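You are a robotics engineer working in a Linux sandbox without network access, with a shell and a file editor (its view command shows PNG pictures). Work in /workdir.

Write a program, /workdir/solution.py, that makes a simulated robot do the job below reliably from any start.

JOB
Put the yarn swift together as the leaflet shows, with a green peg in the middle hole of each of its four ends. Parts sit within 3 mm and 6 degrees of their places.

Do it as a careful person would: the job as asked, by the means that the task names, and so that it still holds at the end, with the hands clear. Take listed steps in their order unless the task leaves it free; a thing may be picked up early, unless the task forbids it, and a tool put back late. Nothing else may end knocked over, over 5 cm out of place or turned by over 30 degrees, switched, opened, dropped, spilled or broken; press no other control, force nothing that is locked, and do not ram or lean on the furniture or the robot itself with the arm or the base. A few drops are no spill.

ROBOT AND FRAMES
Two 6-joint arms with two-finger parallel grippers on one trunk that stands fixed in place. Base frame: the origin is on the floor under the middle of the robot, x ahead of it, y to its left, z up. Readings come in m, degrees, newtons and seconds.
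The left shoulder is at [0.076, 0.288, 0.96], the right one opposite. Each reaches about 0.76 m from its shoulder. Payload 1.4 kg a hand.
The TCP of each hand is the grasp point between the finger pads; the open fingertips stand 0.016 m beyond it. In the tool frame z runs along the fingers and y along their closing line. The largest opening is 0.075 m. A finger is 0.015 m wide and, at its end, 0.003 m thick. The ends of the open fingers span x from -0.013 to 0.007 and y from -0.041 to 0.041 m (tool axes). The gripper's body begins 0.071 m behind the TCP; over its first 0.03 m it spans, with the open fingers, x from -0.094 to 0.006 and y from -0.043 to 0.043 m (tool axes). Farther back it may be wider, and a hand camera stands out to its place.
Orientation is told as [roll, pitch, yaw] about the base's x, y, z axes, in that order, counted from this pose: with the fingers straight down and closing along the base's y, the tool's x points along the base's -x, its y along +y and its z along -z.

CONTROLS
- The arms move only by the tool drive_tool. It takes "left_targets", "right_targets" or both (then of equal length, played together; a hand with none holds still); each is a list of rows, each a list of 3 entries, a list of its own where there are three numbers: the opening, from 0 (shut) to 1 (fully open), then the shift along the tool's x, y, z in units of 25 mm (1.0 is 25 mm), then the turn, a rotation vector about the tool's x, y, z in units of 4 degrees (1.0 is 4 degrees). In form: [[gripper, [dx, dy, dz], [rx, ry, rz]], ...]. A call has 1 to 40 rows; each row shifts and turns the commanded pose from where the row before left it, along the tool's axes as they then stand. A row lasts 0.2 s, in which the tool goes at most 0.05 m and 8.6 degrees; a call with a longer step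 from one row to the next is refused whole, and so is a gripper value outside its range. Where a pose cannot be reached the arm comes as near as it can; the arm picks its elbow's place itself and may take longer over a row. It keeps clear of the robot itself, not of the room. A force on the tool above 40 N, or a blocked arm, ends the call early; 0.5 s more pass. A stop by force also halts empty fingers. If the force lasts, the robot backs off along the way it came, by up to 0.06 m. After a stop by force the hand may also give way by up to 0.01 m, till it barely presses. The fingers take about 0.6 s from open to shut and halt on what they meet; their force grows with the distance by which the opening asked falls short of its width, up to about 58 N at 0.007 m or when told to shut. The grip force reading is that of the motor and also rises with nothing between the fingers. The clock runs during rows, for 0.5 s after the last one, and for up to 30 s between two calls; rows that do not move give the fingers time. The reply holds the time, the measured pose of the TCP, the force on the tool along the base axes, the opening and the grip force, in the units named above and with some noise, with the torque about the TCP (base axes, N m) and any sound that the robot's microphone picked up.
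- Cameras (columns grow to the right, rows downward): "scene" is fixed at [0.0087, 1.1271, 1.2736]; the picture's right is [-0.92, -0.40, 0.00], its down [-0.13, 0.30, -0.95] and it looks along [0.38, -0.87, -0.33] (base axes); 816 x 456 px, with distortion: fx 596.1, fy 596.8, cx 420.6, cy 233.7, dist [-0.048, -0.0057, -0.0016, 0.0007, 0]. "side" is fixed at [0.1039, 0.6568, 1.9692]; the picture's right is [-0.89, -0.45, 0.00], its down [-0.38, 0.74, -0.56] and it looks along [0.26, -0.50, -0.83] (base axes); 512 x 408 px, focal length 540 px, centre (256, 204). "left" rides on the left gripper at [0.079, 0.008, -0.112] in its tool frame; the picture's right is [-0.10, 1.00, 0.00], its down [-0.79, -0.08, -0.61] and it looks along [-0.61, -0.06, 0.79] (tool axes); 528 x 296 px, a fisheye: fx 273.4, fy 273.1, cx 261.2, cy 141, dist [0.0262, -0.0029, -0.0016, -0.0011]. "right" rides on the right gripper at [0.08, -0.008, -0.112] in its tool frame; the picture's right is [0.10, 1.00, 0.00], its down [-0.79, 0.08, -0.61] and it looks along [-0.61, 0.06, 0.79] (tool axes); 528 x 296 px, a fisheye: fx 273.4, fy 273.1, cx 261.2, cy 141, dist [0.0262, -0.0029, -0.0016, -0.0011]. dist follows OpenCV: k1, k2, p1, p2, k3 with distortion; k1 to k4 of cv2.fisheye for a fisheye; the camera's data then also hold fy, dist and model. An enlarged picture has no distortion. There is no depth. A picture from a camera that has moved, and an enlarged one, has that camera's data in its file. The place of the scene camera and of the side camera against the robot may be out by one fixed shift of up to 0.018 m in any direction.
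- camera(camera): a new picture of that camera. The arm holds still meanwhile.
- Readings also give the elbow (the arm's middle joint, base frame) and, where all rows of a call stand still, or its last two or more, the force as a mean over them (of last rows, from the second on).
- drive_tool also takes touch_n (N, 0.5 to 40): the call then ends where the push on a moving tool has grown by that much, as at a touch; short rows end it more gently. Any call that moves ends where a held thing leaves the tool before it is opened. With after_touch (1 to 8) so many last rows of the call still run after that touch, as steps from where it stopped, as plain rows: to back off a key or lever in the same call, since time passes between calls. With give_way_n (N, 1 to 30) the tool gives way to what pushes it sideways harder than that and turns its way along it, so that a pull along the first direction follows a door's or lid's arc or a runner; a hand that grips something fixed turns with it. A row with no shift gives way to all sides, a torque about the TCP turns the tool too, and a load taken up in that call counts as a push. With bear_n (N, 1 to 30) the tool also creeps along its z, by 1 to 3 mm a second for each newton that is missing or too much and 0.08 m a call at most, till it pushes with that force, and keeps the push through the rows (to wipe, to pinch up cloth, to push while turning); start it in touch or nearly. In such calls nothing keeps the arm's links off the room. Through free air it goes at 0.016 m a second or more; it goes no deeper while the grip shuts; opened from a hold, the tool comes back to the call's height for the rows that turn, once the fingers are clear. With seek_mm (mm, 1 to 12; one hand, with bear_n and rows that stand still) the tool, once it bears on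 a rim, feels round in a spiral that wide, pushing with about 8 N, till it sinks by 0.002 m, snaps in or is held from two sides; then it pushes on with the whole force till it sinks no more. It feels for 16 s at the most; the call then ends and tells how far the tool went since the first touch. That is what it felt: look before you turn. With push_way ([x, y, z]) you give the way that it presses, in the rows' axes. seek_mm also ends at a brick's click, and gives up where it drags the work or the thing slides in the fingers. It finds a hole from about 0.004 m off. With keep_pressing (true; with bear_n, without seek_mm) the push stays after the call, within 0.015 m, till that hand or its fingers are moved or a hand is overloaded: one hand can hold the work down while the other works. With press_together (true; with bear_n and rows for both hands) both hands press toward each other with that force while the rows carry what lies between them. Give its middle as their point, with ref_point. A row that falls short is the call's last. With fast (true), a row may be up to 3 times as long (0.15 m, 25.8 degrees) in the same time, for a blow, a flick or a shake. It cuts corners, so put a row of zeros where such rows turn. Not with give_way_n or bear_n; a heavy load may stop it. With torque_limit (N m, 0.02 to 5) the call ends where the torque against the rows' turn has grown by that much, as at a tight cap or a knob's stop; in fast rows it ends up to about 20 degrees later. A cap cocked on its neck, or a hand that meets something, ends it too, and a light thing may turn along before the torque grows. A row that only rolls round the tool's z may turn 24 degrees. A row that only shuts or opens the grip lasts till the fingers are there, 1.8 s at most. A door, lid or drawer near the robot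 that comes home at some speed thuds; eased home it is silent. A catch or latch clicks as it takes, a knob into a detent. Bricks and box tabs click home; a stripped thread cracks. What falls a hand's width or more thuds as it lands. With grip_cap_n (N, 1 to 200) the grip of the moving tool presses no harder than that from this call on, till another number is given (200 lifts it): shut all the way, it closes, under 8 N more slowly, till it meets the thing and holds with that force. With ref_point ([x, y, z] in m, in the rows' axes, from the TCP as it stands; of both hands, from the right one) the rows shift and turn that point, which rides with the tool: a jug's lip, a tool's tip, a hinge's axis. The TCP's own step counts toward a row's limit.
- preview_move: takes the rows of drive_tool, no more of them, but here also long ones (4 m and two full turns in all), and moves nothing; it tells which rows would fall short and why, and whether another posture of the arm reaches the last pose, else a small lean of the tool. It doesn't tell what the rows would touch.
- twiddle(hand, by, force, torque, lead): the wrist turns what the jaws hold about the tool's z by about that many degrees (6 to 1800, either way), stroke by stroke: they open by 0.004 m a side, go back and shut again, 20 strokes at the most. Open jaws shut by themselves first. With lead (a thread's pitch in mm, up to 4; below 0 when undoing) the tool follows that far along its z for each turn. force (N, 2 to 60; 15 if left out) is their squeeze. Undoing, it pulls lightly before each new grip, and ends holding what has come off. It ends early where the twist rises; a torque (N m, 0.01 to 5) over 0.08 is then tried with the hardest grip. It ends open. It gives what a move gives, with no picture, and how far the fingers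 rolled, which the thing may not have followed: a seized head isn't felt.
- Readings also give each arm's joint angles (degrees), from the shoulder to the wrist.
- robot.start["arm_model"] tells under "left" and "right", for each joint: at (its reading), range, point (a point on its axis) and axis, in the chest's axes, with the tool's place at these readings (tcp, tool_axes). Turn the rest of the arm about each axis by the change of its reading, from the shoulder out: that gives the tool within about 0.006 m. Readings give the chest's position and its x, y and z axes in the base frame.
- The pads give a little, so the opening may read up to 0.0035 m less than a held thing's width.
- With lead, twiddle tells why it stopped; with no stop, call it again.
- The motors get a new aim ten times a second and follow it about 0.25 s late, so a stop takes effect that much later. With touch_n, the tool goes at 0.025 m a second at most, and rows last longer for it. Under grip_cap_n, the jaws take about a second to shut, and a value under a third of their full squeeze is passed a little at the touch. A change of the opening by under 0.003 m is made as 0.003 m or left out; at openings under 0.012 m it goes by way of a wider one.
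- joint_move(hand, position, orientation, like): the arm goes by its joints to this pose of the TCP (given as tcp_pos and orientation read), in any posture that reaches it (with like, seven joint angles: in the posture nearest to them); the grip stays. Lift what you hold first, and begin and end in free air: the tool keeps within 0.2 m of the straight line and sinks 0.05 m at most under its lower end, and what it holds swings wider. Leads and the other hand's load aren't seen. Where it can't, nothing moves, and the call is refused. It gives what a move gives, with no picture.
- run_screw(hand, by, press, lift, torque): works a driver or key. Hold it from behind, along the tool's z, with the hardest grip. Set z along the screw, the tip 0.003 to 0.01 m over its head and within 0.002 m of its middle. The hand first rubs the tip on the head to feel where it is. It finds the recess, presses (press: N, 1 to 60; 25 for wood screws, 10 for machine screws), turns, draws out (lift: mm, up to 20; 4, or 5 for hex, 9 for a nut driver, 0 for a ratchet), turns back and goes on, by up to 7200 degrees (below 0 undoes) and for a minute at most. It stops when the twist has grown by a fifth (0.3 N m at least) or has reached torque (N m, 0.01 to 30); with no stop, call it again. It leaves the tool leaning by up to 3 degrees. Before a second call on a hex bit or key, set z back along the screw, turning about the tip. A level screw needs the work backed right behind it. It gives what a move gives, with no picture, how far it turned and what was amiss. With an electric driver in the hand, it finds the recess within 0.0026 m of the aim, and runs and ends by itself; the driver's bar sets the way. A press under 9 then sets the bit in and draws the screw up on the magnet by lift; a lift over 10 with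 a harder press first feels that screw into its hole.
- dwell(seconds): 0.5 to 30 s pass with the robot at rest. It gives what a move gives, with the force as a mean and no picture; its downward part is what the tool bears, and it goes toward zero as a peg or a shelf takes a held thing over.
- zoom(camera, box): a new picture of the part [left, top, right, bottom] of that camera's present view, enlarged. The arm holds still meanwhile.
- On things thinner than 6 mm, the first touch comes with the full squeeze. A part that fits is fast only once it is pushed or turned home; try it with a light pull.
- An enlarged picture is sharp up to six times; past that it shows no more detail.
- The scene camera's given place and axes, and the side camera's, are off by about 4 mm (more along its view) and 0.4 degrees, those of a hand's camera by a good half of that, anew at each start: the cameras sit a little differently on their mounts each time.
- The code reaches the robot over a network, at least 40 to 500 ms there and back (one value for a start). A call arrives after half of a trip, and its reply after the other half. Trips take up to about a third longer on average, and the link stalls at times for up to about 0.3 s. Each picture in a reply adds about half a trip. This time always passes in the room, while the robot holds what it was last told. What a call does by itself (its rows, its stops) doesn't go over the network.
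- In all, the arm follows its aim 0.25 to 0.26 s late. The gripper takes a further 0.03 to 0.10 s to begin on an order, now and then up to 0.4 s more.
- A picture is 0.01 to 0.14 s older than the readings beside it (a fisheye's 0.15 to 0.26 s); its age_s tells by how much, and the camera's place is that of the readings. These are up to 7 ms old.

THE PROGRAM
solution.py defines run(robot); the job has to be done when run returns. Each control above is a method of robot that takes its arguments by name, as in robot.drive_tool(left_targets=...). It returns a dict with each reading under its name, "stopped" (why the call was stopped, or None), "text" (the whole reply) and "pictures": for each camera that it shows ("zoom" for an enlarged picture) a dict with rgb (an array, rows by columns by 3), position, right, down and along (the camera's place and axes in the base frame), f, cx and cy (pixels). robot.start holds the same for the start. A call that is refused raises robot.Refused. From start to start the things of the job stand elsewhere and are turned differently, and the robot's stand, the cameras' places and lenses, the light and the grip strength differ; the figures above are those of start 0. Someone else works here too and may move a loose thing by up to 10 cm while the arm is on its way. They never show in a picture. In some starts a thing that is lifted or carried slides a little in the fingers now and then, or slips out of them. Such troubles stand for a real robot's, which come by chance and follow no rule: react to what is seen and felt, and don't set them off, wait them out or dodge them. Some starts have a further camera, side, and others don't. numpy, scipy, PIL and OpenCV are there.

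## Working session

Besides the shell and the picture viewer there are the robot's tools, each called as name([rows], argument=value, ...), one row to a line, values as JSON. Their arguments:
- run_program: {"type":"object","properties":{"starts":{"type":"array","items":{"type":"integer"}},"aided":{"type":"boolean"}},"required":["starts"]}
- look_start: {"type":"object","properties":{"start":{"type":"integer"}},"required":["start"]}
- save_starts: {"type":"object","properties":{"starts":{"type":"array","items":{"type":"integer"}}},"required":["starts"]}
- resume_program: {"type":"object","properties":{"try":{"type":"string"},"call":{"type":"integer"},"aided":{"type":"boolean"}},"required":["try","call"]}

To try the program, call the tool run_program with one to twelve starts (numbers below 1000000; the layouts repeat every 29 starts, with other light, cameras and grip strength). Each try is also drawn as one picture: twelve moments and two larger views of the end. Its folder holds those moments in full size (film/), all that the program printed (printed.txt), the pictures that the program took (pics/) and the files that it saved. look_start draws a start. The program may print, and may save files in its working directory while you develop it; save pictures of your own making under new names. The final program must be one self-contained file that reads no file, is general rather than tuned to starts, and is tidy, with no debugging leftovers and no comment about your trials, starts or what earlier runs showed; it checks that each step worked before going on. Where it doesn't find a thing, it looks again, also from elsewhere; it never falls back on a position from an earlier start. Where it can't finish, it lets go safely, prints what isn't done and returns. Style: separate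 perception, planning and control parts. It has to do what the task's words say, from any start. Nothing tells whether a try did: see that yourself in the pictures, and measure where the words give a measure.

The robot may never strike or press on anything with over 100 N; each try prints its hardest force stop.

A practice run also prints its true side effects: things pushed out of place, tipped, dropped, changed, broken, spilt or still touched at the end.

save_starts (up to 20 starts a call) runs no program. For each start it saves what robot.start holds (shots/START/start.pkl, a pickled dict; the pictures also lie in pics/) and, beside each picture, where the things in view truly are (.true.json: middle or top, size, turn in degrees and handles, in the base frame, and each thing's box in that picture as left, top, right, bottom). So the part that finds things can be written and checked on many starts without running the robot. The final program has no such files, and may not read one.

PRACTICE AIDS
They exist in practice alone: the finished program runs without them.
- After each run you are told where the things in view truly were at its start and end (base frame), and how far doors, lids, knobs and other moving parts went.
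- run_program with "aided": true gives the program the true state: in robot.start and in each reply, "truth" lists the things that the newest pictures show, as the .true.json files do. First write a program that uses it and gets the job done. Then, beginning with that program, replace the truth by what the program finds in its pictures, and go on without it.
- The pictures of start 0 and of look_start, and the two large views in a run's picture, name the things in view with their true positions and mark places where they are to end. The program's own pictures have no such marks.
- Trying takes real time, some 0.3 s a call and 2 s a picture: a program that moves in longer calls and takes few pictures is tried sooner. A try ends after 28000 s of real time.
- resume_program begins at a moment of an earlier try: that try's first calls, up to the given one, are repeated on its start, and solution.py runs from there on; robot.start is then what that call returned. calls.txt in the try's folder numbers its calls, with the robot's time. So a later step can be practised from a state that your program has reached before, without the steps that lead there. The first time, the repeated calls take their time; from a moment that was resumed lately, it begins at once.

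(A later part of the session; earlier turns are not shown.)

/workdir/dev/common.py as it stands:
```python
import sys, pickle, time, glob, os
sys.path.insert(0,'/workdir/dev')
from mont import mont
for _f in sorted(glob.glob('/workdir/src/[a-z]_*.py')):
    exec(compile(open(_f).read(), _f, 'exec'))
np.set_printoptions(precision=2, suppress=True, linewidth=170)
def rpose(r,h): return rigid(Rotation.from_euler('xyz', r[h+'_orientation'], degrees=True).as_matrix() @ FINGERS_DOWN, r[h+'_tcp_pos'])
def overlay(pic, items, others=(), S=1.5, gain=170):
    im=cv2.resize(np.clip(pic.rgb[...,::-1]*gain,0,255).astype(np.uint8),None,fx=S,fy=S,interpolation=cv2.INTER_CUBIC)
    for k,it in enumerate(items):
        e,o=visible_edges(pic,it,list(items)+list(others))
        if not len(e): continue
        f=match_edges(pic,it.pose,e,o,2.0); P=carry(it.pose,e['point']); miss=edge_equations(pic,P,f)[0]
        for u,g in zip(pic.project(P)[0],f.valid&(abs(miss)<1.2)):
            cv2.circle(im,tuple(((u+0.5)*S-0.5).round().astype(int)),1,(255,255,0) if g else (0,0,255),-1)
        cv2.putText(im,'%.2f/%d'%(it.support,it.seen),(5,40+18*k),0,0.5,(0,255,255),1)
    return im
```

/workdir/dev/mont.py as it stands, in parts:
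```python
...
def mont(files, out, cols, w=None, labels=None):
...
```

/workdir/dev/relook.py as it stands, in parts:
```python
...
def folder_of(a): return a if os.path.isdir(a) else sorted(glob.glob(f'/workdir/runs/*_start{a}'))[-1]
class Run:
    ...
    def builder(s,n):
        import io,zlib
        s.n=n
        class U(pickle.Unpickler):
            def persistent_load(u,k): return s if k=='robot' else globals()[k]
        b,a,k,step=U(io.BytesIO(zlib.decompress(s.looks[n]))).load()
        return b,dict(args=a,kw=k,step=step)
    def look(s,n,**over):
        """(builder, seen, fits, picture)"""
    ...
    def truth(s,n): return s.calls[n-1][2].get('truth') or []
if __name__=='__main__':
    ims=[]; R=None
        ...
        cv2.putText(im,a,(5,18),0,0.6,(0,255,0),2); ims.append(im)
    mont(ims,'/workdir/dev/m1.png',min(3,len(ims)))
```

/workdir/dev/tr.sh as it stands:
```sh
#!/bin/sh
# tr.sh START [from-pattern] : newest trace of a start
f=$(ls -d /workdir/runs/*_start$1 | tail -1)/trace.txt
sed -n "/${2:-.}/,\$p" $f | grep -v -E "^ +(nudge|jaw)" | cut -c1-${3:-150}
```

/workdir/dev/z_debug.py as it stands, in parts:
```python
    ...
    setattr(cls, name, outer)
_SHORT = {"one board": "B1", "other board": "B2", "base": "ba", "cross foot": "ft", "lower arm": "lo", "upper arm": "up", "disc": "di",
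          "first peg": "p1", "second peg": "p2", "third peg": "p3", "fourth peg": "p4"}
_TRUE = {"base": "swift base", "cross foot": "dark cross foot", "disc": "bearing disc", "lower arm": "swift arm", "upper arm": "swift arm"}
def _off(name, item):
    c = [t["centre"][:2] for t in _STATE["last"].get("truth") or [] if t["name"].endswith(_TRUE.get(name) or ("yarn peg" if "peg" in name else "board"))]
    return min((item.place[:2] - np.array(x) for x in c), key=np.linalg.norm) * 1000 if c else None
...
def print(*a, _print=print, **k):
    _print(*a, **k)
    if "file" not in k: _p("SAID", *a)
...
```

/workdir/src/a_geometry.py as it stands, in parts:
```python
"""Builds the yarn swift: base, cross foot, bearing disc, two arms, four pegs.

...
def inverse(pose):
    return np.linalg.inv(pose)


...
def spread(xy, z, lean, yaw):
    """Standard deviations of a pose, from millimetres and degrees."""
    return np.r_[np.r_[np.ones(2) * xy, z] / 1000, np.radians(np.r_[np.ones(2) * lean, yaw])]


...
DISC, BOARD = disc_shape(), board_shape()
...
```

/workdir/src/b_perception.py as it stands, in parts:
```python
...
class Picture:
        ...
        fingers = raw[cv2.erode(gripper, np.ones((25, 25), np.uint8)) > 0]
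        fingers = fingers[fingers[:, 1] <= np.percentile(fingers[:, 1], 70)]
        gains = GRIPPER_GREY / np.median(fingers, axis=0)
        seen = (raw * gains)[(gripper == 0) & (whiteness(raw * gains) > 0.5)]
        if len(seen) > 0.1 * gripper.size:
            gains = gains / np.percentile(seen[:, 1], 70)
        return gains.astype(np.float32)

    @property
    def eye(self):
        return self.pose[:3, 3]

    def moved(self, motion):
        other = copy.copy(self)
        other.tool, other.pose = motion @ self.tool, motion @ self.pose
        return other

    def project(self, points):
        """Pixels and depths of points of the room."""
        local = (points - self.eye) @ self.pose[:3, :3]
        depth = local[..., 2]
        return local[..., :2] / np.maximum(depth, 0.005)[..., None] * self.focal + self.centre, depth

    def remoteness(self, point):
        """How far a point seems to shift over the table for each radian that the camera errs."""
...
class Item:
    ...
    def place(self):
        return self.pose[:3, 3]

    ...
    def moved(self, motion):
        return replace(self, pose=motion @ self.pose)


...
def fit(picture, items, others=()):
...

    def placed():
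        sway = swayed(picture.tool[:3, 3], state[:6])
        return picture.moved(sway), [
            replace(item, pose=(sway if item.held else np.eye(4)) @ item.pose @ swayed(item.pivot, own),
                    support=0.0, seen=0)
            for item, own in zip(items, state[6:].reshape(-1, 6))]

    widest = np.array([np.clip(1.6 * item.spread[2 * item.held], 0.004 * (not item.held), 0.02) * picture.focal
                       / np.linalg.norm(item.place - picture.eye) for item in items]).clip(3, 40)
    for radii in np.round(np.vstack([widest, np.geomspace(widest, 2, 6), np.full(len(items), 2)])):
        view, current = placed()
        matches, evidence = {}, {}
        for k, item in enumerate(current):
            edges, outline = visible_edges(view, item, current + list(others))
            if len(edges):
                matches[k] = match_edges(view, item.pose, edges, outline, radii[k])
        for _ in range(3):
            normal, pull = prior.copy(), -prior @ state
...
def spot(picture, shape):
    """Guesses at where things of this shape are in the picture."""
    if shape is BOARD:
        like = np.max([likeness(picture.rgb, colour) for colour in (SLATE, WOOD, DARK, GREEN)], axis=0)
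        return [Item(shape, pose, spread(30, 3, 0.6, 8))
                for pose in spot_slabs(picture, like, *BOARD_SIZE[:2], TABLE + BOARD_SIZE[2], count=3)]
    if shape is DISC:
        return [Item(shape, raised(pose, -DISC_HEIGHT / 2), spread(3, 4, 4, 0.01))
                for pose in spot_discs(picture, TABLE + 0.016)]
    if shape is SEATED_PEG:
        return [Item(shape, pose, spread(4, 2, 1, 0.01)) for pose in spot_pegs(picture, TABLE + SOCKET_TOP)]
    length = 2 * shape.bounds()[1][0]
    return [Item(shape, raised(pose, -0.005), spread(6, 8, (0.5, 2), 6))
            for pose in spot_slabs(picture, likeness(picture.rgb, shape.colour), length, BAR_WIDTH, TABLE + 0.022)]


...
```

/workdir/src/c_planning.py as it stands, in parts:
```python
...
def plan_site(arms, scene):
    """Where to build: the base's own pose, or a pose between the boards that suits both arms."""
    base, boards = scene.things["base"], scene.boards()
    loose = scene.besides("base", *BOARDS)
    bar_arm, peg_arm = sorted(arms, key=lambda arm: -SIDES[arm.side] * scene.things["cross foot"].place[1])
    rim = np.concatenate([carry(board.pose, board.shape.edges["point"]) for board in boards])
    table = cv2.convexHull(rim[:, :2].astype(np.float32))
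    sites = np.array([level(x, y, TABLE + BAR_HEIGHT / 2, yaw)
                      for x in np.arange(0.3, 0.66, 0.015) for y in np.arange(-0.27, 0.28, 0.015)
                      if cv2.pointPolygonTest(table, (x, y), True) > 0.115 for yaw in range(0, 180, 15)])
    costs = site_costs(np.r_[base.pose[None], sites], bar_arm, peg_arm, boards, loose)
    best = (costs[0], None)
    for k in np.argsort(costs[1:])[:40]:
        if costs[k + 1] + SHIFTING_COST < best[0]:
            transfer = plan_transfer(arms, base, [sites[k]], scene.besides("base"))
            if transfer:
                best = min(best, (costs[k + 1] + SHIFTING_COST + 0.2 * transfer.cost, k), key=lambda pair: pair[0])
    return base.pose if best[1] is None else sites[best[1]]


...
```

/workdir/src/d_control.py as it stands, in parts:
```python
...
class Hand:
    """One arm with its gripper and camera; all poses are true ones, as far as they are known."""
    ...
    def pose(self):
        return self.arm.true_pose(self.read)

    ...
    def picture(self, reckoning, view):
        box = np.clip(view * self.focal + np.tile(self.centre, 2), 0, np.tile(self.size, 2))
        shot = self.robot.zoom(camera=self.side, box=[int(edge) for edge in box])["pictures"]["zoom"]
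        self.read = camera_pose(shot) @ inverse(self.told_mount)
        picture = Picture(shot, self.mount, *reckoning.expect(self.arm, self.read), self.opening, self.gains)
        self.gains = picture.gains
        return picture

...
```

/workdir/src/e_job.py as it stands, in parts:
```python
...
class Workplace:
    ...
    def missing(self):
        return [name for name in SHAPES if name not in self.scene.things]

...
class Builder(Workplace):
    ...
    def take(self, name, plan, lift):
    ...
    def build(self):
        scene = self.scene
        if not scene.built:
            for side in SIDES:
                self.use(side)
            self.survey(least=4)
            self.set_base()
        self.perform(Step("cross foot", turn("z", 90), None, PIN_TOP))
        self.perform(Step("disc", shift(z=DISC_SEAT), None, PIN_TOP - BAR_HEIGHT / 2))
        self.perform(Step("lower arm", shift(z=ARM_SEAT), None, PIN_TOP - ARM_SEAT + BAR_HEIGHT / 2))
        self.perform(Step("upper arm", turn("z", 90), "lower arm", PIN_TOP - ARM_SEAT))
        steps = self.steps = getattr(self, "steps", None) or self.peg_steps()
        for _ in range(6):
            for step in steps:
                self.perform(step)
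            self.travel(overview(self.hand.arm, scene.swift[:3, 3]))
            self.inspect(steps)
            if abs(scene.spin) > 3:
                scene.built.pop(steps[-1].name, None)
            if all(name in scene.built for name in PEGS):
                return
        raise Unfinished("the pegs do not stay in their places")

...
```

```bash
cd /workdir; dev/tr.sh 10 . 150 | head -150
```

```text
STEP first peg #0 seat [0.362 0.040 0.788] yaw 83 errors [-0.6 0.3 0.6 0.4 3.5 0.9][3 -4 2] [0.4 0.3 0.0 -2.3 -1.2 2.6][-7 0 -1]
TAKE first peg #0 t=0.0 right tilt 20 x0 spins 0 330 cost 2 at [0.418 -0.345 0.764]
  #4 r p196 p295 p390 p495 W[0 -2] grasp[-5.5 1.4 101.6][0.9 0.2 -0.1]
  #6 r p192 p294 p393 p496 W[-0 -2] grasp[2.2 0.6 62.6][0.1 -0.0 -0.1]
  #8 r p199 p299 p399 p499 W[-1 -2] grasp[0.9 0.0 -0.2][-0.3 0.0 -0.0]
  #11 r p199 p291 p490 W[-0 -2] h11.7 m[32.4 -388.3] l0.8 t0.0 above12.2
  #13 r ba74 p199 lo98 up99 W[-2 -2] h116.5 m[-1.0 -0.4] l0.4 t0.0 above116.9
   > plug_in
  #14 r p186 lo99 W[-2 -2] h116.4 m[-0.8 -0.3] l0.5 t0.0 above116.8
  #16 r p199 lo99 W[-2 -2] h41.8 m[-0.8 0.4] l0.7 t0.0 above42.3
  #18 r p198 lo99 W[-1 -3] h23.0 m[1.2 2.4] l0.3 t0.0 above23.3
  #20 r p199 lo99 W[-1 -3] h18.3 m[-0.0 1.0] l0.4 t0.0 above18.7
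  #22 r p197 lo99 W[-0 -3] h17.9 m[-0.1 -1.3] l0.3 t0.0 above18.2
  #24 r p199 lo99 W[-1 -2] h18.0 m[-0.2 -1.3] l0.3 t0.0 above18.5
  #26 r p199 lo99 W[-2 -2] h18.2 m[-0.3 -1.1] l0.3 t0.0 above18.6
  #28 r p199 lo99 W[-2 -2] h18.5 m[-0.2 0.2] l0.4 t0.0 above18.9
  #30 r p197 lo99 W[-1 -3] h17.8 m[0.9 1.5] l0.1 t0.0 above18.1
  #32 r p199 lo99 W[-1 -2] h19.1 m[0.3 -0.4] l0.4 t0.0 above19.4
  #34 r p199 lo99 W[-1 -3] h14.9 m[-0.3 -0.0] l0.3 t0.0 above15.2
  #36 r p199 lo98 W[-1 -3] h10.7 m[-0.1 0.1] l0.3 t0.0 above11.0
  #38 r p199 lo99 W[-2 -2] h6.4 m[-0.1 -0.2] l0.2 t0.0 above6.7
  #40 r p199 lo99 W[-1 -3] h6.2 m[0.3 -0.1] l0.1 t0.0 above6.5
  #42 r p190 lo99 W[-1 -3] h1.5 m[-0.2 0.0] l0.3 t0.0 above1.9
   > let_go
  #45 r ba91 p195 lo99 up99 W[-1 -2] h-0.0 m[0.5 0.1] l0.3 t0.0
STEP third peg #45 seat [0.245 -0.050 0.789] yaw 173 errors [-0.5 0.3 0.6 0.4 3.5 1.0][2 -4 2] [0.4 0.3 -0.1 -2.1 -1.3 2.6][-6 -0 -1]
TAKE third peg #45 t=320.2 right tilt 10 x0 spins 0 240 cost 0 at [0.418 -0.346 0.764]
  #48 r p299 p499 W[0 -3]
   > lose third peg [418.3 -346.3 764.0]
SAID Trying again: the third peg is not where it was.
   > recover
   > search third peg
  #52 r p399 W[0 -3] grasp[-77.5 128.4 233.3][-0.3 -15.5 -7.0]
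      p3[0.328 -0.455 0.764]y0l0.7
TAKE third peg #52 t=333.1 right tilt 20 x0 spins 330 240 cost 0 at [0.328 -0.455 0.764]
  #55 r p297 p495 p399 W[1 -3] grasp[-4.3 -0.9 101.9][-0.2 -0.1 0.3]
  #57 r p298 p498 p394 W[0 -3] grasp[-0.1 0.5 62.6][0.4 0.1 -0.1]
  #59 r p398 W[0 -3] grasp[0.4 -0.4 -1.3][-0.2 0.2 -0.1]
  #62 r p299 p499 p399 W[0 -3] h14.1 m[271.3 -309.9] l0.4 t0.0 above14.9
  #64 r ba97 p199 ft66 lo99 up99 p399 W[-1 -1] h115.0 m[-1.2 -2.4] l0.5 t0.0 above115.9
   > plug_in
  #65 r ba93 p199 lo99 up99 p399 W[-1 -2] h115.7 m[-0.7 -2.7] l0.7 t0.0 above115.8
  #67 r ba98 ft64 lo99 up95 p399 W[-1 -2] h42.8 m[0.1 1.4] l0.5 t0.0 above43.5
  #69 r ba90 ft87 lo99 up95 p393 W[-1 -2] h22.3 m[-0.4 1.5] l0.4 t0.0 above23.0
  #71 r ba91 ft95 lo99 up94 p391 W[-1 -3] h17.2 m[-1.1 0.3] l0.4 t0.0 above18.0
  #73 r ba90 ft98 lo99 up97 p390 W[-1 -3] h15.2 m[-0.3 -0.3] l0.1 t0.0 above15.9
  #75 r ba86 ft99 lo99 up96 p388 W[-1 -2] h13.7 m[-0.3 -0.3] l0.4 t0.0 above14.5
  #77 r ba90 ft55 lo99 up96 p388 W[-1 -2] h10.8 m[-0.4 0.0] l0.5 t0.0 above11.6
  #79 r ba89 ft73 lo99 up97 p394 W[-1 -2] h8.6 m[0.1 -0.1] l0.4 t0.0 above9.2
  #81 r ba88 ft59 lo88 up96 p390 W[-1 -2] h5.6 m[-0.1 0.1] l0.6 t0.0 above6.1
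  #83 r ba88 ft60 lo89 up99 p394 W[-0 -2] h2.1 m[-0.6 0.0] l0.4 t0.0 above2.7
   > let_go
  #86 r ba82 lo98 up99 p395 W[-1 -2] h0.3 m[-0.1 -0.1] l0.2 t0.0
STEP second peg #86 seat [0.453 -0.078 0.787] yaw 172 errors [-0.5 0.3 0.6 0.4 3.5 1.0][2 -5 2] [0.4 0.3 -0.0 -2.1 -1.3 2.6][-6 0 -1]
TAKE second peg #86 t=377.8 right tilt 20 x0 spins 345 225 cost 0 at [0.428 -0.446 0.764]
  #89 r p291 p490 W[-0 -3] grasp[-0.4 2.2 102.3][0.7 -0.2 0.3]
  #91 r p297 p497 W[-0 -3] grasp[-0.7 -0.7 63.5][0.2 -0.4 -0.1]
  #93 r p298 p498 W[-0 -2] grasp[0.3 -0.2 -0.7][-0.1 0.2 0.0]
  #96 r p298 p456 W[1 -3] h11.8 m[58.7 -362.3] l0.1 t0.0 above11.7
  #98 r p197 p299 ft56 lo99 up99 W[-1 -2] h117.4 m[-1.1 -0.8] l0.5 t0.0 above117.1
   > plug_in
  #99 r p299 up99 W[-1 -2] h117.3 m[-0.5 -0.7] l0.4 t0.0 above117.1
  #101 r p299 up99 W[-1 -2] h43.4 m[1.1 -0.5] l0.6 t0.0 above43.0
  #103 r p297 up99 W[-0 -3] h23.7 m[0.1 0.9] l0.4 t0.0 above23.4
  #105 r p297 up99 W[-0 -3] h18.8 m[0.2 1.1] l0.2 t0.0 above18.5
  #107 r p298 up99 W[-0 -3] h19.1 m[-0.3 0.8] l0.0 t0.0 above18.8
  #109 r p298 up99 W[-0 -3] h19.3 m[0.4 -1.5] l0.3 t0.0 above19.2
  #111 r p297 up99 W[-1 -2] h19.2 m[0.1 -0.5] l0.1 t0.0 above19.0
  #113 r p298 up99 W[-1 -2] h16.6 m[0.1 -0.3] l0.3 t0.0 above16.3
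  #115 r p299 up99 W[-1 -2] h14.1 m[-0.3 -0.0] l0.1 t0.0 above13.7
  #117 r p299 up98 W[-2 -2] h10.5 m[0.1 0.1] l0.2 t0.0 above10.1
  #119 r p299 up99 W[-2 -1] h9.8 m[0.2 -0.0] l0.2 t0.0 above9.6
  #121 r p298 up99 W[-1 -1] h7.2 m[0.3 0.0] l0.4 t0.0 above6.9
  #123 r p296 ft99 up99 W[-1 -2] h2.7 m[-0.1 0.2] l0.4 t0.0 above2.6
  #125 r p290 ft99 up99 W[-0 -2] h1.7 m[-0.2 0.2] l0.1 t0.0 above1.7
   > let_go
  #128 r p197 p296 ft79 lo95 up99 W[-0 -2] h0.6 m[-0.3 0.0] l0.3 t0.0
STEP fourth peg #128 seat [0.336 -0.168 0.788] yaw 83 errors [-0.5 0.2 0.6 0.4 3.5 1.0][3 -5 2] [0.4 0.2 -0.1 -2.0 -1.3 2.6][-6 0 -1]
TAKE fourth peg #128 t=429.4 right tilt 20 x0 spins 330 300 cost 0 at [0.430 -0.445 0.764]
  #131 r 
   > lose fourth peg [429.9 -445.0 763.7]
SAID Trying again: the fourth peg is not where it was.
   > recover
   > search fourth peg
  #135 r p493 W[-1 -4] grasp[-53.1 -26.3 229.7][-0.1 -5.3 -21.5]
      p4[0.318 -0.356 0.764]y0l0.7
TAKE fourth peg #135 t=441.9 right tilt 10 x0 spins 345 300 cost 0 at [0.318 -0.356 0.764]
  #138 r p496 W[0 -3] grasp[-1.1 0.1 103.1][-0.0 -0.4 0.2]
  #140 r p491 W[0 -4] grasp[-0.7 0.2 61.8][0.2 0.3 -0.2]
  #142 r p495 W[-0 -3] grasp[0.9 -1.5 -0.0][-0.3 0.2 -0.1]
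  #145 r p494 W[0 -1] h14.5 m[29.5 -184.5] l0.3 t0.0 above13.6
  #147 r ft64 lo99 up99 p399 p499 W[-1 -1] h116.0 m[0.0 -1.0] l0.4 t0.0 above116.3
   > plug_in
  #148 r ft96 lo96 up97 p498 W[-1 -2] h116.0 m[0.0 -1.2] l0.4 t0.0 above116.4
  #150 r ba91 ft99 lo98 up91 p499 W[-1 -2] h42.7 m[1.6 -1.4] l0.6 t0.0 above42.8
  #152 r ft99 lo99 up97 p499 W[-0 -2] h23.6 m[0.2 -0.1] l0.0 t0.0 above23.6
  #154 r lo99 up85 p499 W[-0 -2] h18.7 m[-0.3 0.1] l0.2 t0.0 above18.7
  #156 r ft99 lo98 up88 p499 W[-0 -2] h16.5 m[0.7 0.2] l0.2 t0.0 above16.2
  #158 r ba57 ft95 lo99 up93 p493 W[-0 -2] h15.7 m[-0.0 -0.2] l0.1 t0.0 above15.8
  #160 r lo99 up96 p499 W[-1 -2] h13.3 m[-0.4 -0.1] l0.2 t0.0 above13.3
  #162 r lo97 up96 p498 W[-1 -2] h10.6 m[0.1 0.1] l0.0 t0.0 above10.7
  #164 r ba77 lo99 up95 p496 W[-1 -1] h7.3 m[-0.2 0.2] l0.2 t0.0 above7.5
  #166 r ba75 lo99 up95 p491 W[-1 -1] h4.7 m[0.0 -0.0] l0.1 t0.0 above4.8
  #168 r ba74 lo99 up97 p476 W[-0 -2] h1.9 m[-0.5 -0.1] l0.2 t0.0 above2.0
   > let_go
  #171 r ba86 p296 ft80 lo98 up99 p399 p488 W[-0 -1] h1.1 m[1.9 0.3] l1.8 t0.0
  #173 r p199 p294 p399 p498 W[0 -3] h0.2 m[-0.4 -1.4] l0.9 t0.0
  #176 r p199 p299 p399 p499 W[-1 -3] h-0.0 m[-0.5 -1.1] l0.7 t0.0
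  #177 r p199 p299 p399 p499 W[-1 -3] h-0.0 m[-0.8 -0.8] l0.4 t0.0 SWIFT[0.350 -0.063]y83
  #179 r p199 p299 ft87 lo99 up99 p399 p493 W[0 -2] h1.5 m[2.1 0.1] l2.0 t0.0
SAID The yarn swift is together.
END real 384s cpu 39s calls 180
```

View /workdir/runs/033_start10/film.png

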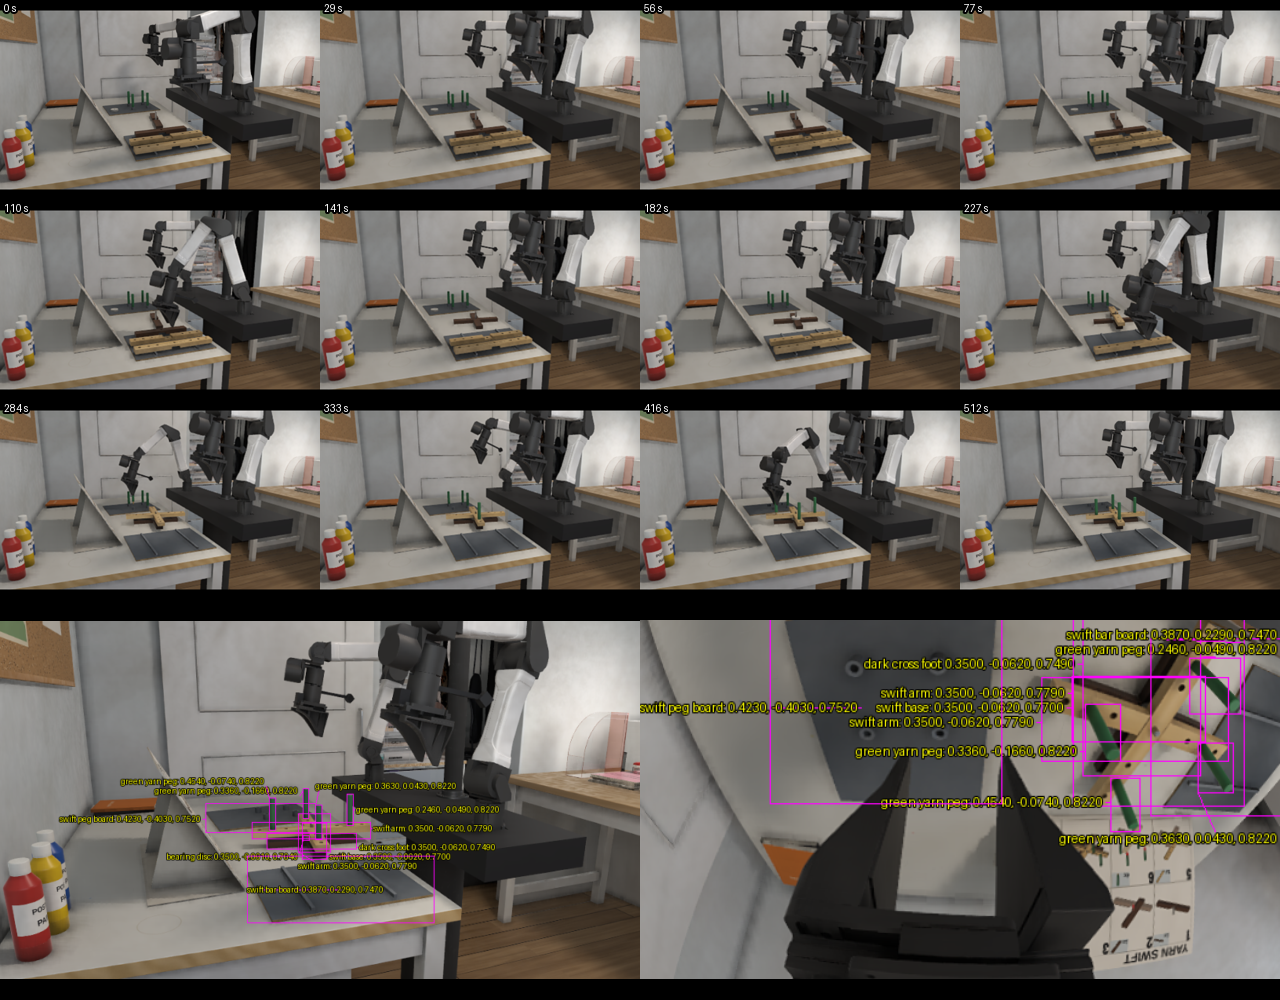

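```bash
cd /workdir/dev; cat > sv.py <<'EOF'
"""sv.py [starts] : replays the recorded survey views in a chain and compares with the truth"""
from relook import *
TRUE={"base":"swift base","cross foot":"dark cross foot","disc":"bearing disc","lower arm":"swift arm","upper arm":"swift arm"}
SH={"one board":"B1","other board":"B2","base":"ba","cross foot":"ft","lower arm":"lo","upper arm":"up","disc":"di","first peg":"p1","second peg":"p2","third peg":"p3","fourth peg":"p4"}
def alltruth(R):
    T={}
    for t in list(R.start.get('truth') or [])+[t for c in R.calls for t in (c[2].get('truth') or [])]:
        T[(t['name'],round(t['centre'][0],2),round(t['centre'][1],2))]=t
    return list(T.values())
def err(T,name,item):
    c=[t for t in T if t['name'].endswith(TRUE.get(name) or ('yarn peg' if 'peg' in name else 'board'))]
    t=min(c,key=lambda t:np.linalg.norm(item.place[:2]-t['centre'][:2]))
    return np.linalg.norm(item.place[:2]-t['centre'][:2])*1000,tuple(t['centre'][:2])
def chain(R,order,verbose=True,ims=None):
    ns=sorted(R.files); T=alltruth(R); b=R.builder(ns[0])[0]
    for k in order:
        n=ns[k]; o=R.builder(n)[0]; side=o.hand.side; b.hand=b.hands[side]; b.hand.read=o.hand.read; b.hand.robot=R; R.n=n
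        pics=[]; take=Hand.picture; b.hand.picture=lambda *a:(pics.append(take(b.hand,*a)),pics[0])[1]
        miss=b.missing(); t0=time.process_time(); seen=b.look(missing=miss); th=b.scene.things; del b.hand.picture
        if verbose: print(f'  v{k} {side[0]} {time.process_time()-t0:.1f}s',' '.join(('*' if s in miss else '')+SH[s]+'%d/%d'%(min(99,th[s].support*100),err(T,s,th[s])[0]) for s in th if s in seen),'|',np.round(b.hand.arm.errors[3:6],1))
        if ims is not None:
            im=overlay(pics[0].moved(b.hand.pose@inverse(pics[0].tool)),[th[s] for s in seen],[v for s,v in th.items() if s not in seen and v.shape is not BOARD],S=0.8); cv2.putText(im,f'v{k}',(5,18),0,0.6,(0,255,0),2); ims.append(im)
    E={s:err(T,s,i) for s,i in b.scene.things.items()}
    dup=len(E)-len({v[1] for v in E.values()})
    print(os.path.basename(R.folder),'missing',[SH[m] for m in b.missing()],'dup',dup,'worst',sorted([(round(v[0]),SH[s]) for s,v in E.items()])[-3:],flush=True)
    return b
if __name__=='__main__':
    order=eval(os.environ.get('ORDER','[0,7,5,12,2,9,1,8,4,11,3,10,6,13]'))
    for s in sys.argv[1:]:
        ims=[] if len(sys.argv)==2 else None
        chain(Run(folder_of(f'/workdir/runs/032_start{s}' if int(s)<39 else s)),order,not os.environ.get('Q'),ims)
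        if ims: mont(ims,'/workdir/dev/m1.png',4)
EOF
ORDER='[0,7,5,12,2,9,1,8]' timeout 550 python3 sv.py 29 30 31 32 33 34 35 36 37 38
```

```text
  v0 r 5.4s *B199/6 *ba95/8 *p199/7 *p299/5 *p396/7 *p495/4 *di94/8 | [-2.4 -0.6  1.2]
  v7 l 4.3s ba97/3 *B284/1 *ft84/2 *lo98/1 *up81/1 | [ 1.8  0.2 -1.3]
  v5 r 0.8s ba94/2 p370/3 di98/3 | [-2.  -0.2  2. ]
  v12 l 1.3s ba95/3 ft98/2 lo95/1 up98/2 | [ 2.1  0.2 -1.6]
  v2 r 0.5s ba90/4 p199/6 p296/5 p397/4 p488/3 di89/5 | [-1.6 -0.2  1.8]
  v9 l 0.9s ba95/1 ft92/1 lo99/1 up79/1 | [ 2.4  0.2 -1.5]
  v1 r 0.0s  | [-1.7 -0.1  1.9]
  v8 l 0.0s  | [ 2.4  0.2 -1.5]
032_start29 missing [] dup 1 worst [(3, 'p3'), (4, 'p1'), (4, 'p2')]
  v0 r 5.6s *B165/15 *ba89/18 *p196/13 *p296/16 *p394/9 *p489/4 | [ 1.6  0.7 -1.4]
  v7 l 5.1s *ft71/31 *lo74/61 *up99/22 *di94/158 | [ 2.4 -0.4  0.9]
  v5 r 1.5s ba89/4 p192/5 p288/6 p493/4 *B270/56 | [ 2.3 -0.9 -5.4]
  v12 l 0.5s  | [ 2.4 -0.4  0.9]
  v2 r 0.6s ba99/5 p195/5 p294/4 | [ 2.7 -1.2 -6.2]
  v9 l 0.7s ft97/16 up99/7 | [ 3.2 -3.4 -6. ]
  v1 r 0.2s p394/4 p497/4 | [ 2.7 -1.4 -6.5]
  v8 l 0.3s lo85/13 di99/88 | [ 3.8 -3.6 -6.4]
032_start30 missing [] dup 0 worst [(15, 'ft'), (48, 'B2'), (89, 'di')]
  v0 r 4.7s *p190/39 *p293/32 *p383/49 *p485/45 *di80/54 | [-3.5 -0.1  0.5]
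  v7 l 6.5s *B196/11 *ba98/7 *ft99/10 *lo92/11 *up98/13 | [ 2.   1.4 -2.7]
  v5 r 1.1s p199/13 ba75/16 | [-5.5 -1.  -3.7]
  v12 l 1.0s ba97/11 ft98/10 | [ 2.5  1.4 -2.6]
  v2 r 1.0s p199/1 p299/1 p397/10 p499/8 di99/9 ba89/13 | [-7.4 -0.1 -1.9]
  v9 l 1.6s ba95/5 ft99/2 lo94/1 up99/0 | [ 3.5  2.  -1.4]
  v1 r 0.4s *B298/1 | [-7.9  0.4 -1.7]
  v8 l 0.0s  | [ 3.5  2.  -1.3]
032_start31 missing [] dup 1 worst [(4, 'p2'), (4, 'p4'), (5, 'p3')]
  v0 r 5.3s *B199/3 *ba98/11 *p198/4 *p298/3 *p399/3 *p492/3 *di90/4 | [-0.4  0.3 -0.3]
  v7 l 5.2s ba94/5 *B294/6 *ft97/13 *lo98/5 *up91/6 | [0.3 0.6 8.5]
  v5 r 0.6s p199/0 p299/0 p398/0 p498/2 di98/0 | [ 0.4  0.3 -0.5]
  v12 l 0.7s ba99/5 ft99/6 lo98/5 | [0.7 0.9 8.3]
  v2 r 0.3s p198/1 p299/0 p399/0 p499/2 di97/2 | [ 0.4  0.1 -0.6]
  v9 l 1.4s ba86/3 ft99/3 lo99/3 up95/3 | [1.  1.  8.6]
  v1 r 0.0s  | [ 0.3  0.2 -0.5]
  v8 l 0.0s  | [1.  1.  8.6]
032_start32 missing [] dup 1 worst [(4, 'ba'), (4, 'lo'), (4, 'up')]
  v0 r 7.9s *B197/10 *ba97/18 *p199/7 *p299/9 *p398/9 *p491/12 | [ 1.   0.3 -0.6]
  v7 l 5.6s ba94/3 *B296/3 *ft95/10 *lo99/3 *up99/3 *di97/17 | [ 0.9  0.9 -3.8]
  v5 r 0.8s ba94/3 p395/3 p499/3 | [1.6 1.2 1.7]
  v12 l 1.1s ba98/2 ft96/4 lo94/1 di97/15 | [ 1.4  1.  -3.8]
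  v2 r 0.4s p199/1 p298/1 p398/1 p498/2 di94/7 | [1.9 1.  1.3]
  v9 l 0.9s ba93/3 ft99/2 lo99/2 up90/2 | [ 1.5  1.  -3.7]
  v1 r 0.0s  | [1.9 1.1 1.4]
  v8 l 0.0s  | [ 1.5  1.  -3.7]
032_start33 missing [] dup 1 worst [(3, 'lo'), (4, 'ba'), (8, 'di')]
  v0 r 4.8s *B199/5 *ba87/8 *ft96/24 *p199/5 *p299/4 *p399/7 *p491/2 | [-0.  -1.4  2.4]
  v7 l 3.6s ft97/6 *B298/3 *lo99/3 *up99/3 | [ 2.1 -0.6  1.7]
  v5 r 0.7s ba97/3 | [ 0.5 -1.1  3.9]
  v12 l 1.2s ft99/2 lo99/2 up99/2 *di85/11 | [ 2.7 -0.7  1.3]
  v2 r 0.4s ba78/3 p199/3 p299/4 p399/4 p499/3 di75/5 | [ 0.9 -1.1  3.8]
  v9 l 0.5s ft98/2 lo98/2 up99/2 | [ 2.7 -0.7  1.3]
  v1 r 0.0s  | [ 0.8 -1.   3.9]
  v8 l 0.0s  | [ 2.7 -0.7  1.3]
032_start34 missing [] dup 1 worst [(4, 'di'), (4, 'p2'), (4, 'p3')]
  v0 r 3.9s *B198/6 *ba93/7 *p199/5 *p299/4 *p397/4 *p497/5 *di96/7 | [-6.6 -1.1  3.4]
  v7 l 5.2s ba95/2 *B289/2 *ft89/2 *lo94/3 *up98/4 | [ 3.7 -0.5  1.7]
  v5 r 0.8s ba93/1 p199/4 p399/2 p498/2 di99/3 | [-6.5 -1.7  2.6]
  v12 l 0.5s ba97/2 ft97/2 | [ 3.8 -0.6  1.5]
  v2 r 0.2s p199/3 p499/2 di98/3 | [-6.5 -1.7  2.7]
  v9 l 0.8s ba94/1 ft98/1 lo93/2 up98/2 | [ 4.1 -0.5  1.8]
  v1 r 0.1s p298/3 | [-6.7 -1.7  2.7]
  v8 l 0.0s  | [ 4.  -0.5  1.8]
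032_start35 missing [] dup 1 worst [(3, 'up'), (4, 'B1'), (4, 'p2')]
  v0 r 4.3s *ba73/32 *p196/12 *p296/16 *p395/6 *p498/11 | [-3.1  0.2 -0. ]
  v7 l 5.6s ba60/21 *ft98/2 *lo99/1 *up91/1 | [ 0.  -0.6 -0.8]
  v5 r 1.4s ba84/17 p295/11 *B179/18 *di99/11 | [-3.7  0.1 -2.6]
  v12 l 1.1s ba65/13 ft90/3 *B274/2 | [ 0.1 -0.5  0.2]
  v2 r 0.4s p185/8 p299/8 di98/11 | [-3.9  0.3 -2.4]
  v9 l 1.1s ba60/10 ft98/3 lo99/0 up99/1 | [ 0.1 -0.4 -0.1]
  v1 r 0.4s p398/9 p498/8 | [-3.8 -0.3 -2.9]
  v8 l 0.0s  | [-0.  -0.5 -0.3]
032_start36 missing [] dup 1 worst [(10, 'p1'), (11, 'di'), (17, 'B1')]
  v0 r 4.7s *B198/7 *ba94/7 *p199/7 *p299/5 *p395/6 *p496/6 *di92/9 | [ 0.2  0.9 -1.6]
  v7 l 4.2s ba80/13 *B273/37 *ft99/17 *lo78/17 | [-1.3 -2.1  0.3]
  v5 r 1.9s ba95/10 p497/9 di99/12 | [ 0.7  0.7 -1.9]
  v12 l 0.6s ba91/8 ft96/7 | [ 1.1 -2.   0.2]
  v2 r 0.5s ba73/8 p195/8 p498/7 di98/10 | [ 0.6  1.1 -1.3]
  v9 l 0.9s ft98/1 lo73/1 | [ 2.4 -1.3  1.6]
  v1 r 0.3s p299/4 p396/5 | [ 0.3  1.4 -0.8]
  v8 l 1.9s *up98/1 | [ 2.5 -1.3  1.6]
032_start37 missing [] dup 1 worst [(6, 'di'), (6, 'p3'), (19, 'B2')]
  v0 r 5.0s *B198/9 *ba85/9 *p199/10 *p299/9 *p399/7 *p498/7 *di75/12 | [-3.1  1.4 -2.6]
  v7 l 3.9s *B299/9 *ft97/8 *lo91/9 *up94/10 | [ 0.2  0.2 -0.4]
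  v5 r 1.0s ba69/3 p198/4 p293/4 p391/3 di84/2 | [-2.6  1.9 -1.4]
  v12 l 0.8s ba97/1 ft90/1 | [ 0.5 -0.4 -2.4]
  v2 r 0.6s ba85/0 p199/1 p297/2 p399/1 di84/0 | [-2.5  2.1 -1.4]
  v9 l 0.5s ft99/1 lo97/2 up97/1 | [ 0.6 -0.4 -2.4]
  v1 r 0.1s p499/1 | [-2.6  2.1 -1.4]
  v8 l 0.0s  | [ 0.6 -0.4 -2.4]
032_start38 missing [] dup 1 worst [(2, 'p4'), (2, 'up'), (4, 'B2')]
```

```bash
cd /workdir/dev; ORDER='[0,7,5,12,2,9,1,8]' timeout 550 python3 sv.py 30
```

```text
  v0 r 5.6s *B165/15 *ba89/18 *p196/13 *p296/16 *p394/9 *p489/4 | [ 1.6  0.7 -1.4]
  v7 l 5.1s *ft71/31 *lo74/61 *up99/22 *di94/158 | [ 2.4 -0.4  0.9]
  v5 r 1.5s ba89/4 p192/5 p288/6 p493/4 *B270/56 | [ 2.3 -0.9 -5.4]
  v12 l 0.5s  | [ 2.4 -0.4  0.9]
  v2 r 0.6s ba99/5 p195/5 p294/4 | [ 2.7 -1.2 -6.2]
  v9 l 0.7s ft97/16 up99/7 | [ 3.2 -3.4 -6. ]
  v1 r 0.2s p394/4 p497/4 | [ 2.7 -1.4 -6.5]
  v8 l 0.3s lo85/13 di99/88 | [ 3.8 -3.6 -6.4]
032_start30 missing [] dup 0 worst [(15, 'ft'), (48, 'B2'), (89, 'di')]
```

View /workdir/dev/m1.png

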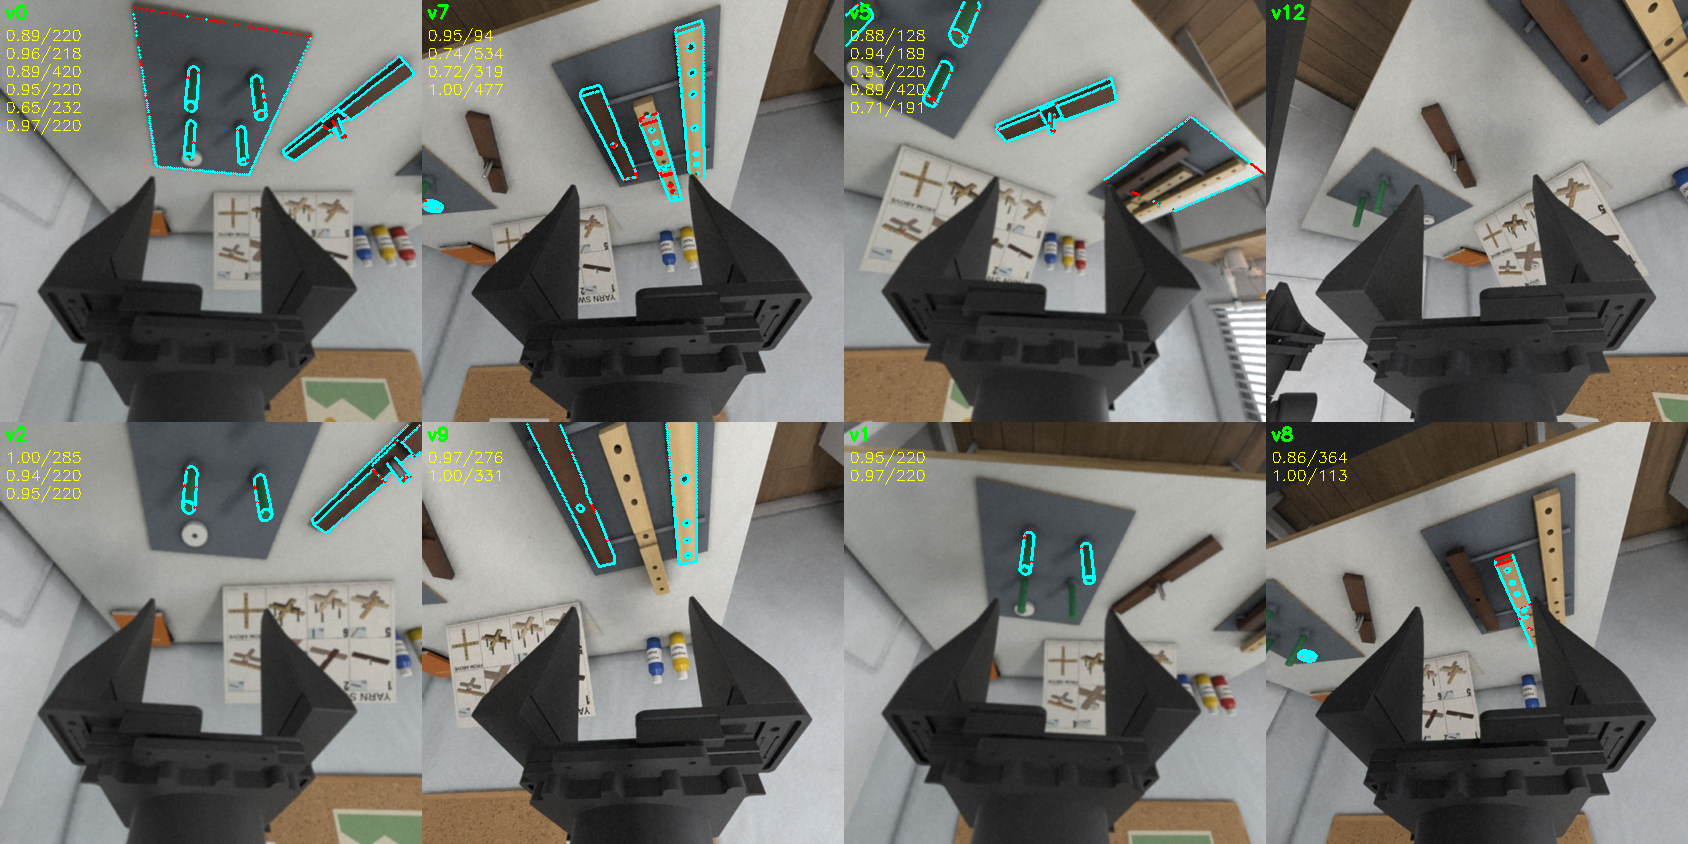

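```bash
cd /workdir; python3 - <<'EOF'
import re
p='src/b_perception.py'; s=open(p).read()
s=s.replace('''    widest = np.array([np.clip(1.6 * item.spread[2 * item.held], 0.004 * (not item.held), 0.02) * picture.focal
                       / np.linalg.norm(item.place - picture.eye) for item in items]).clip(3, 40)
''','''    widest = np.array([item.reach * picture.focal / np.linalg.norm(item.place - picture.eye)
                       for item in items]).clip(3, 40)
''')
s=s.replace('''    @property
    def found(self):''','''    @property
    def reach(self):
        """How far from the item's edges to look for those of the picture."""
        if self.held:
            return 1.6 * self.spread[2]
        return np.clip(1.6 * self.spread[0], 0.004, 0.03 if self.shape is BOARD else 0.014 if self.shape.boxes else 0.01)

    @property
    def found(self):''')
s=s.replace("spread(30, 3, 0.6, 8))","spread(100, 1, 0.3, 15))")
s=s.replace("spread(3, 4, 4, 0.01))\n                for pose in spot_discs","spread(100, 4, 4, 0.01))\n                for pose in spot_discs")
s=s.replace("spread(4, 2, 1, 0.01)) for pose in spot_pegs","spread(100, 1, 1, 0.01)) for pose in spot_pegs")
s=s.replace("spread(6, 8, (0.5, 2), 6))","spread(100, 8, (0.5, 2), 15))")
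open(p,'w').write(s)
EOF
cd dev;  ORDER='[0,7,5,12,2,9,1,8]' timeout 550 python3 sv.py 30; ORDER='[0,7,5,12,2,9,1,8]' timeout 550 python3 sv.py 31 36 37
```

```text
  v0 r 5.5s *B192/13 *ba89/19 *p195/15 *p295/13 *p394/8 *p486/4 | [ 1.9  0.8 -1.5]
  v7 l 4.7s *ft98/26 *lo97/38 *up99/31 *di99/98 | [4.7 0.5 0.1]
  v5 r 1.9s ba89/4 p187/5 p292/4 p492/4 *B271/53 | [ 2.4 -1.  -5.8]
  v12 l 0.4s  | [4.7 0.5 0.1]
  v2 r 0.4s ba99/5 p194/4 p293/4 | [ 2.7 -1.2 -6.3]
  v9 l 0.7s ft97/0 lo99/2 up96/3 | [ 4.6 -2.  -7. ]
  v1 r 0.2s p394/4 p497/5 di94/12 | [ 2.7 -1.4 -6.6]
  v8 l 0.0s  | [ 4.6 -1.7 -7. ]
032_start30 missing [] dup 0 worst [(7, 'ba'), (12, 'di'), (45, 'B2')]
  v0 r 7.2s *B172/411 *ba63/107 *ft55/460 *p191/36 *p293/44 *p392/41 *p483/51 *di97/49 | [-3.8 -1.   3.2]
  v7 l 5.7s *B295/13 *lo92/12 *up98/15 | [ 1.9  1.2 -2.9]
  v5 r 0.9s ft61/475 | [-3.7 -0.8  3.4]
  v12 l 0.5s  | [ 1.9  1.2 -2.9]
  v2 r 0.8s ba75/78 p178/25 p278/28 p398/30 p489/37 di99/35 | [-5.5 -2.1  0.9]
  v9 l 0.9s lo94/5 up99/4 | [ 2.1  2.1 -0.6]
  v1 r 0.1s p197/30 | [-5.6 -2.7  0.2]
  v8 l 0.2s  | [ 2.1  2.1 -0.6]
032_start31 missing [] dup 1 worst [(76, 'ba'), (436, 'B1'), (506, 'ft')]
  v0 r 4.2s *ba84/16 *p199/3 *p296/8 *p398/7 *p496/5 | [-4.5  0.5 -0.9]
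  v7 l 4.9s ba61/17 *ft97/4 *lo99/4 *up90/4 | [ 0.3 -0.3  0.1]
  v5 r 1.2s ba99/16 p396/9 *di99/14 | [-4.3  0.6 -1.7]
  v12 l 1.1s ba97/8 ft90/6 *B175/13 | [ 0.7  0.  -0.1]
  v2 r 0.6s p281/7 p399/8 di98/10 | [-3.6  0.1 -2.5]
  v9 l 1.1s ba90/6 ft98/5 lo99/4 up98/3 | [ 0.7 -0.5 -1. ]
  v1 r 0.5s p198/8 p498/8 | [-3.4 -0.4 -3. ]
  v8 l 0.3s *B299/2 | [ 0.3 -0.6 -1.1]
032_start36 missing [] dup 1 worst [(9, 'p1'), (9, 'p3'), (10, 'di')]
  v0 r 4.8s *B198/7 *ba94/7 *p199/7 *p299/5 *p396/6 *p495/6 *di95/9 | [ 0.2  0.9 -1.7]
  v7 l 4.6s ba78/13 *B273/38 *ft99/17 *lo78/18 | [-1.4 -2.1  0.2]
  v5 r 2.3s ba95/10 p497/9 di99/12 | [ 0.7  0.6 -1.9]
  v12 l 0.7s ba91/9 ft96/7 | [ 1.1 -2.1  0.1]
  v2 r 0.6s ba73/8 p197/8 p499/8 di98/10 | [ 0.6  1.  -1.3]
  v9 l 1.1s ft97/1 lo73/0 | [ 2.4 -1.4  1.6]
  v1 r 0.3s p299/4 p396/5 | [ 0.3  1.4 -0.8]
  v8 l 1.5s *up98/1 | [ 2.5 -1.4  1.6]
032_start37 missing [] dup 1 worst [(6, 'di'), (6, 'p3'), (20, 'B2')]
```

```bash
cd /workdir/dev; ORDER='[0,7,5,12]' timeout 550 python3 sv.py 31 >/dev/null; cp m1.png m2.png; ORDER='[0,7,5,12]' timeout 550 python3 sv.py 36 >/dev/null; cp m1.png m3.png;  ORDER='[0,7,9,8]' timeout 550 python3 sv.py 37 >/dev/null; python3 -c "
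import cv2,numpy as np
cv2.imwrite('m1.png',np.vstack([cv2.imread(f) for f in ('m2.png','m3.png','m1.png')]))"
```

```text
(no output)
```

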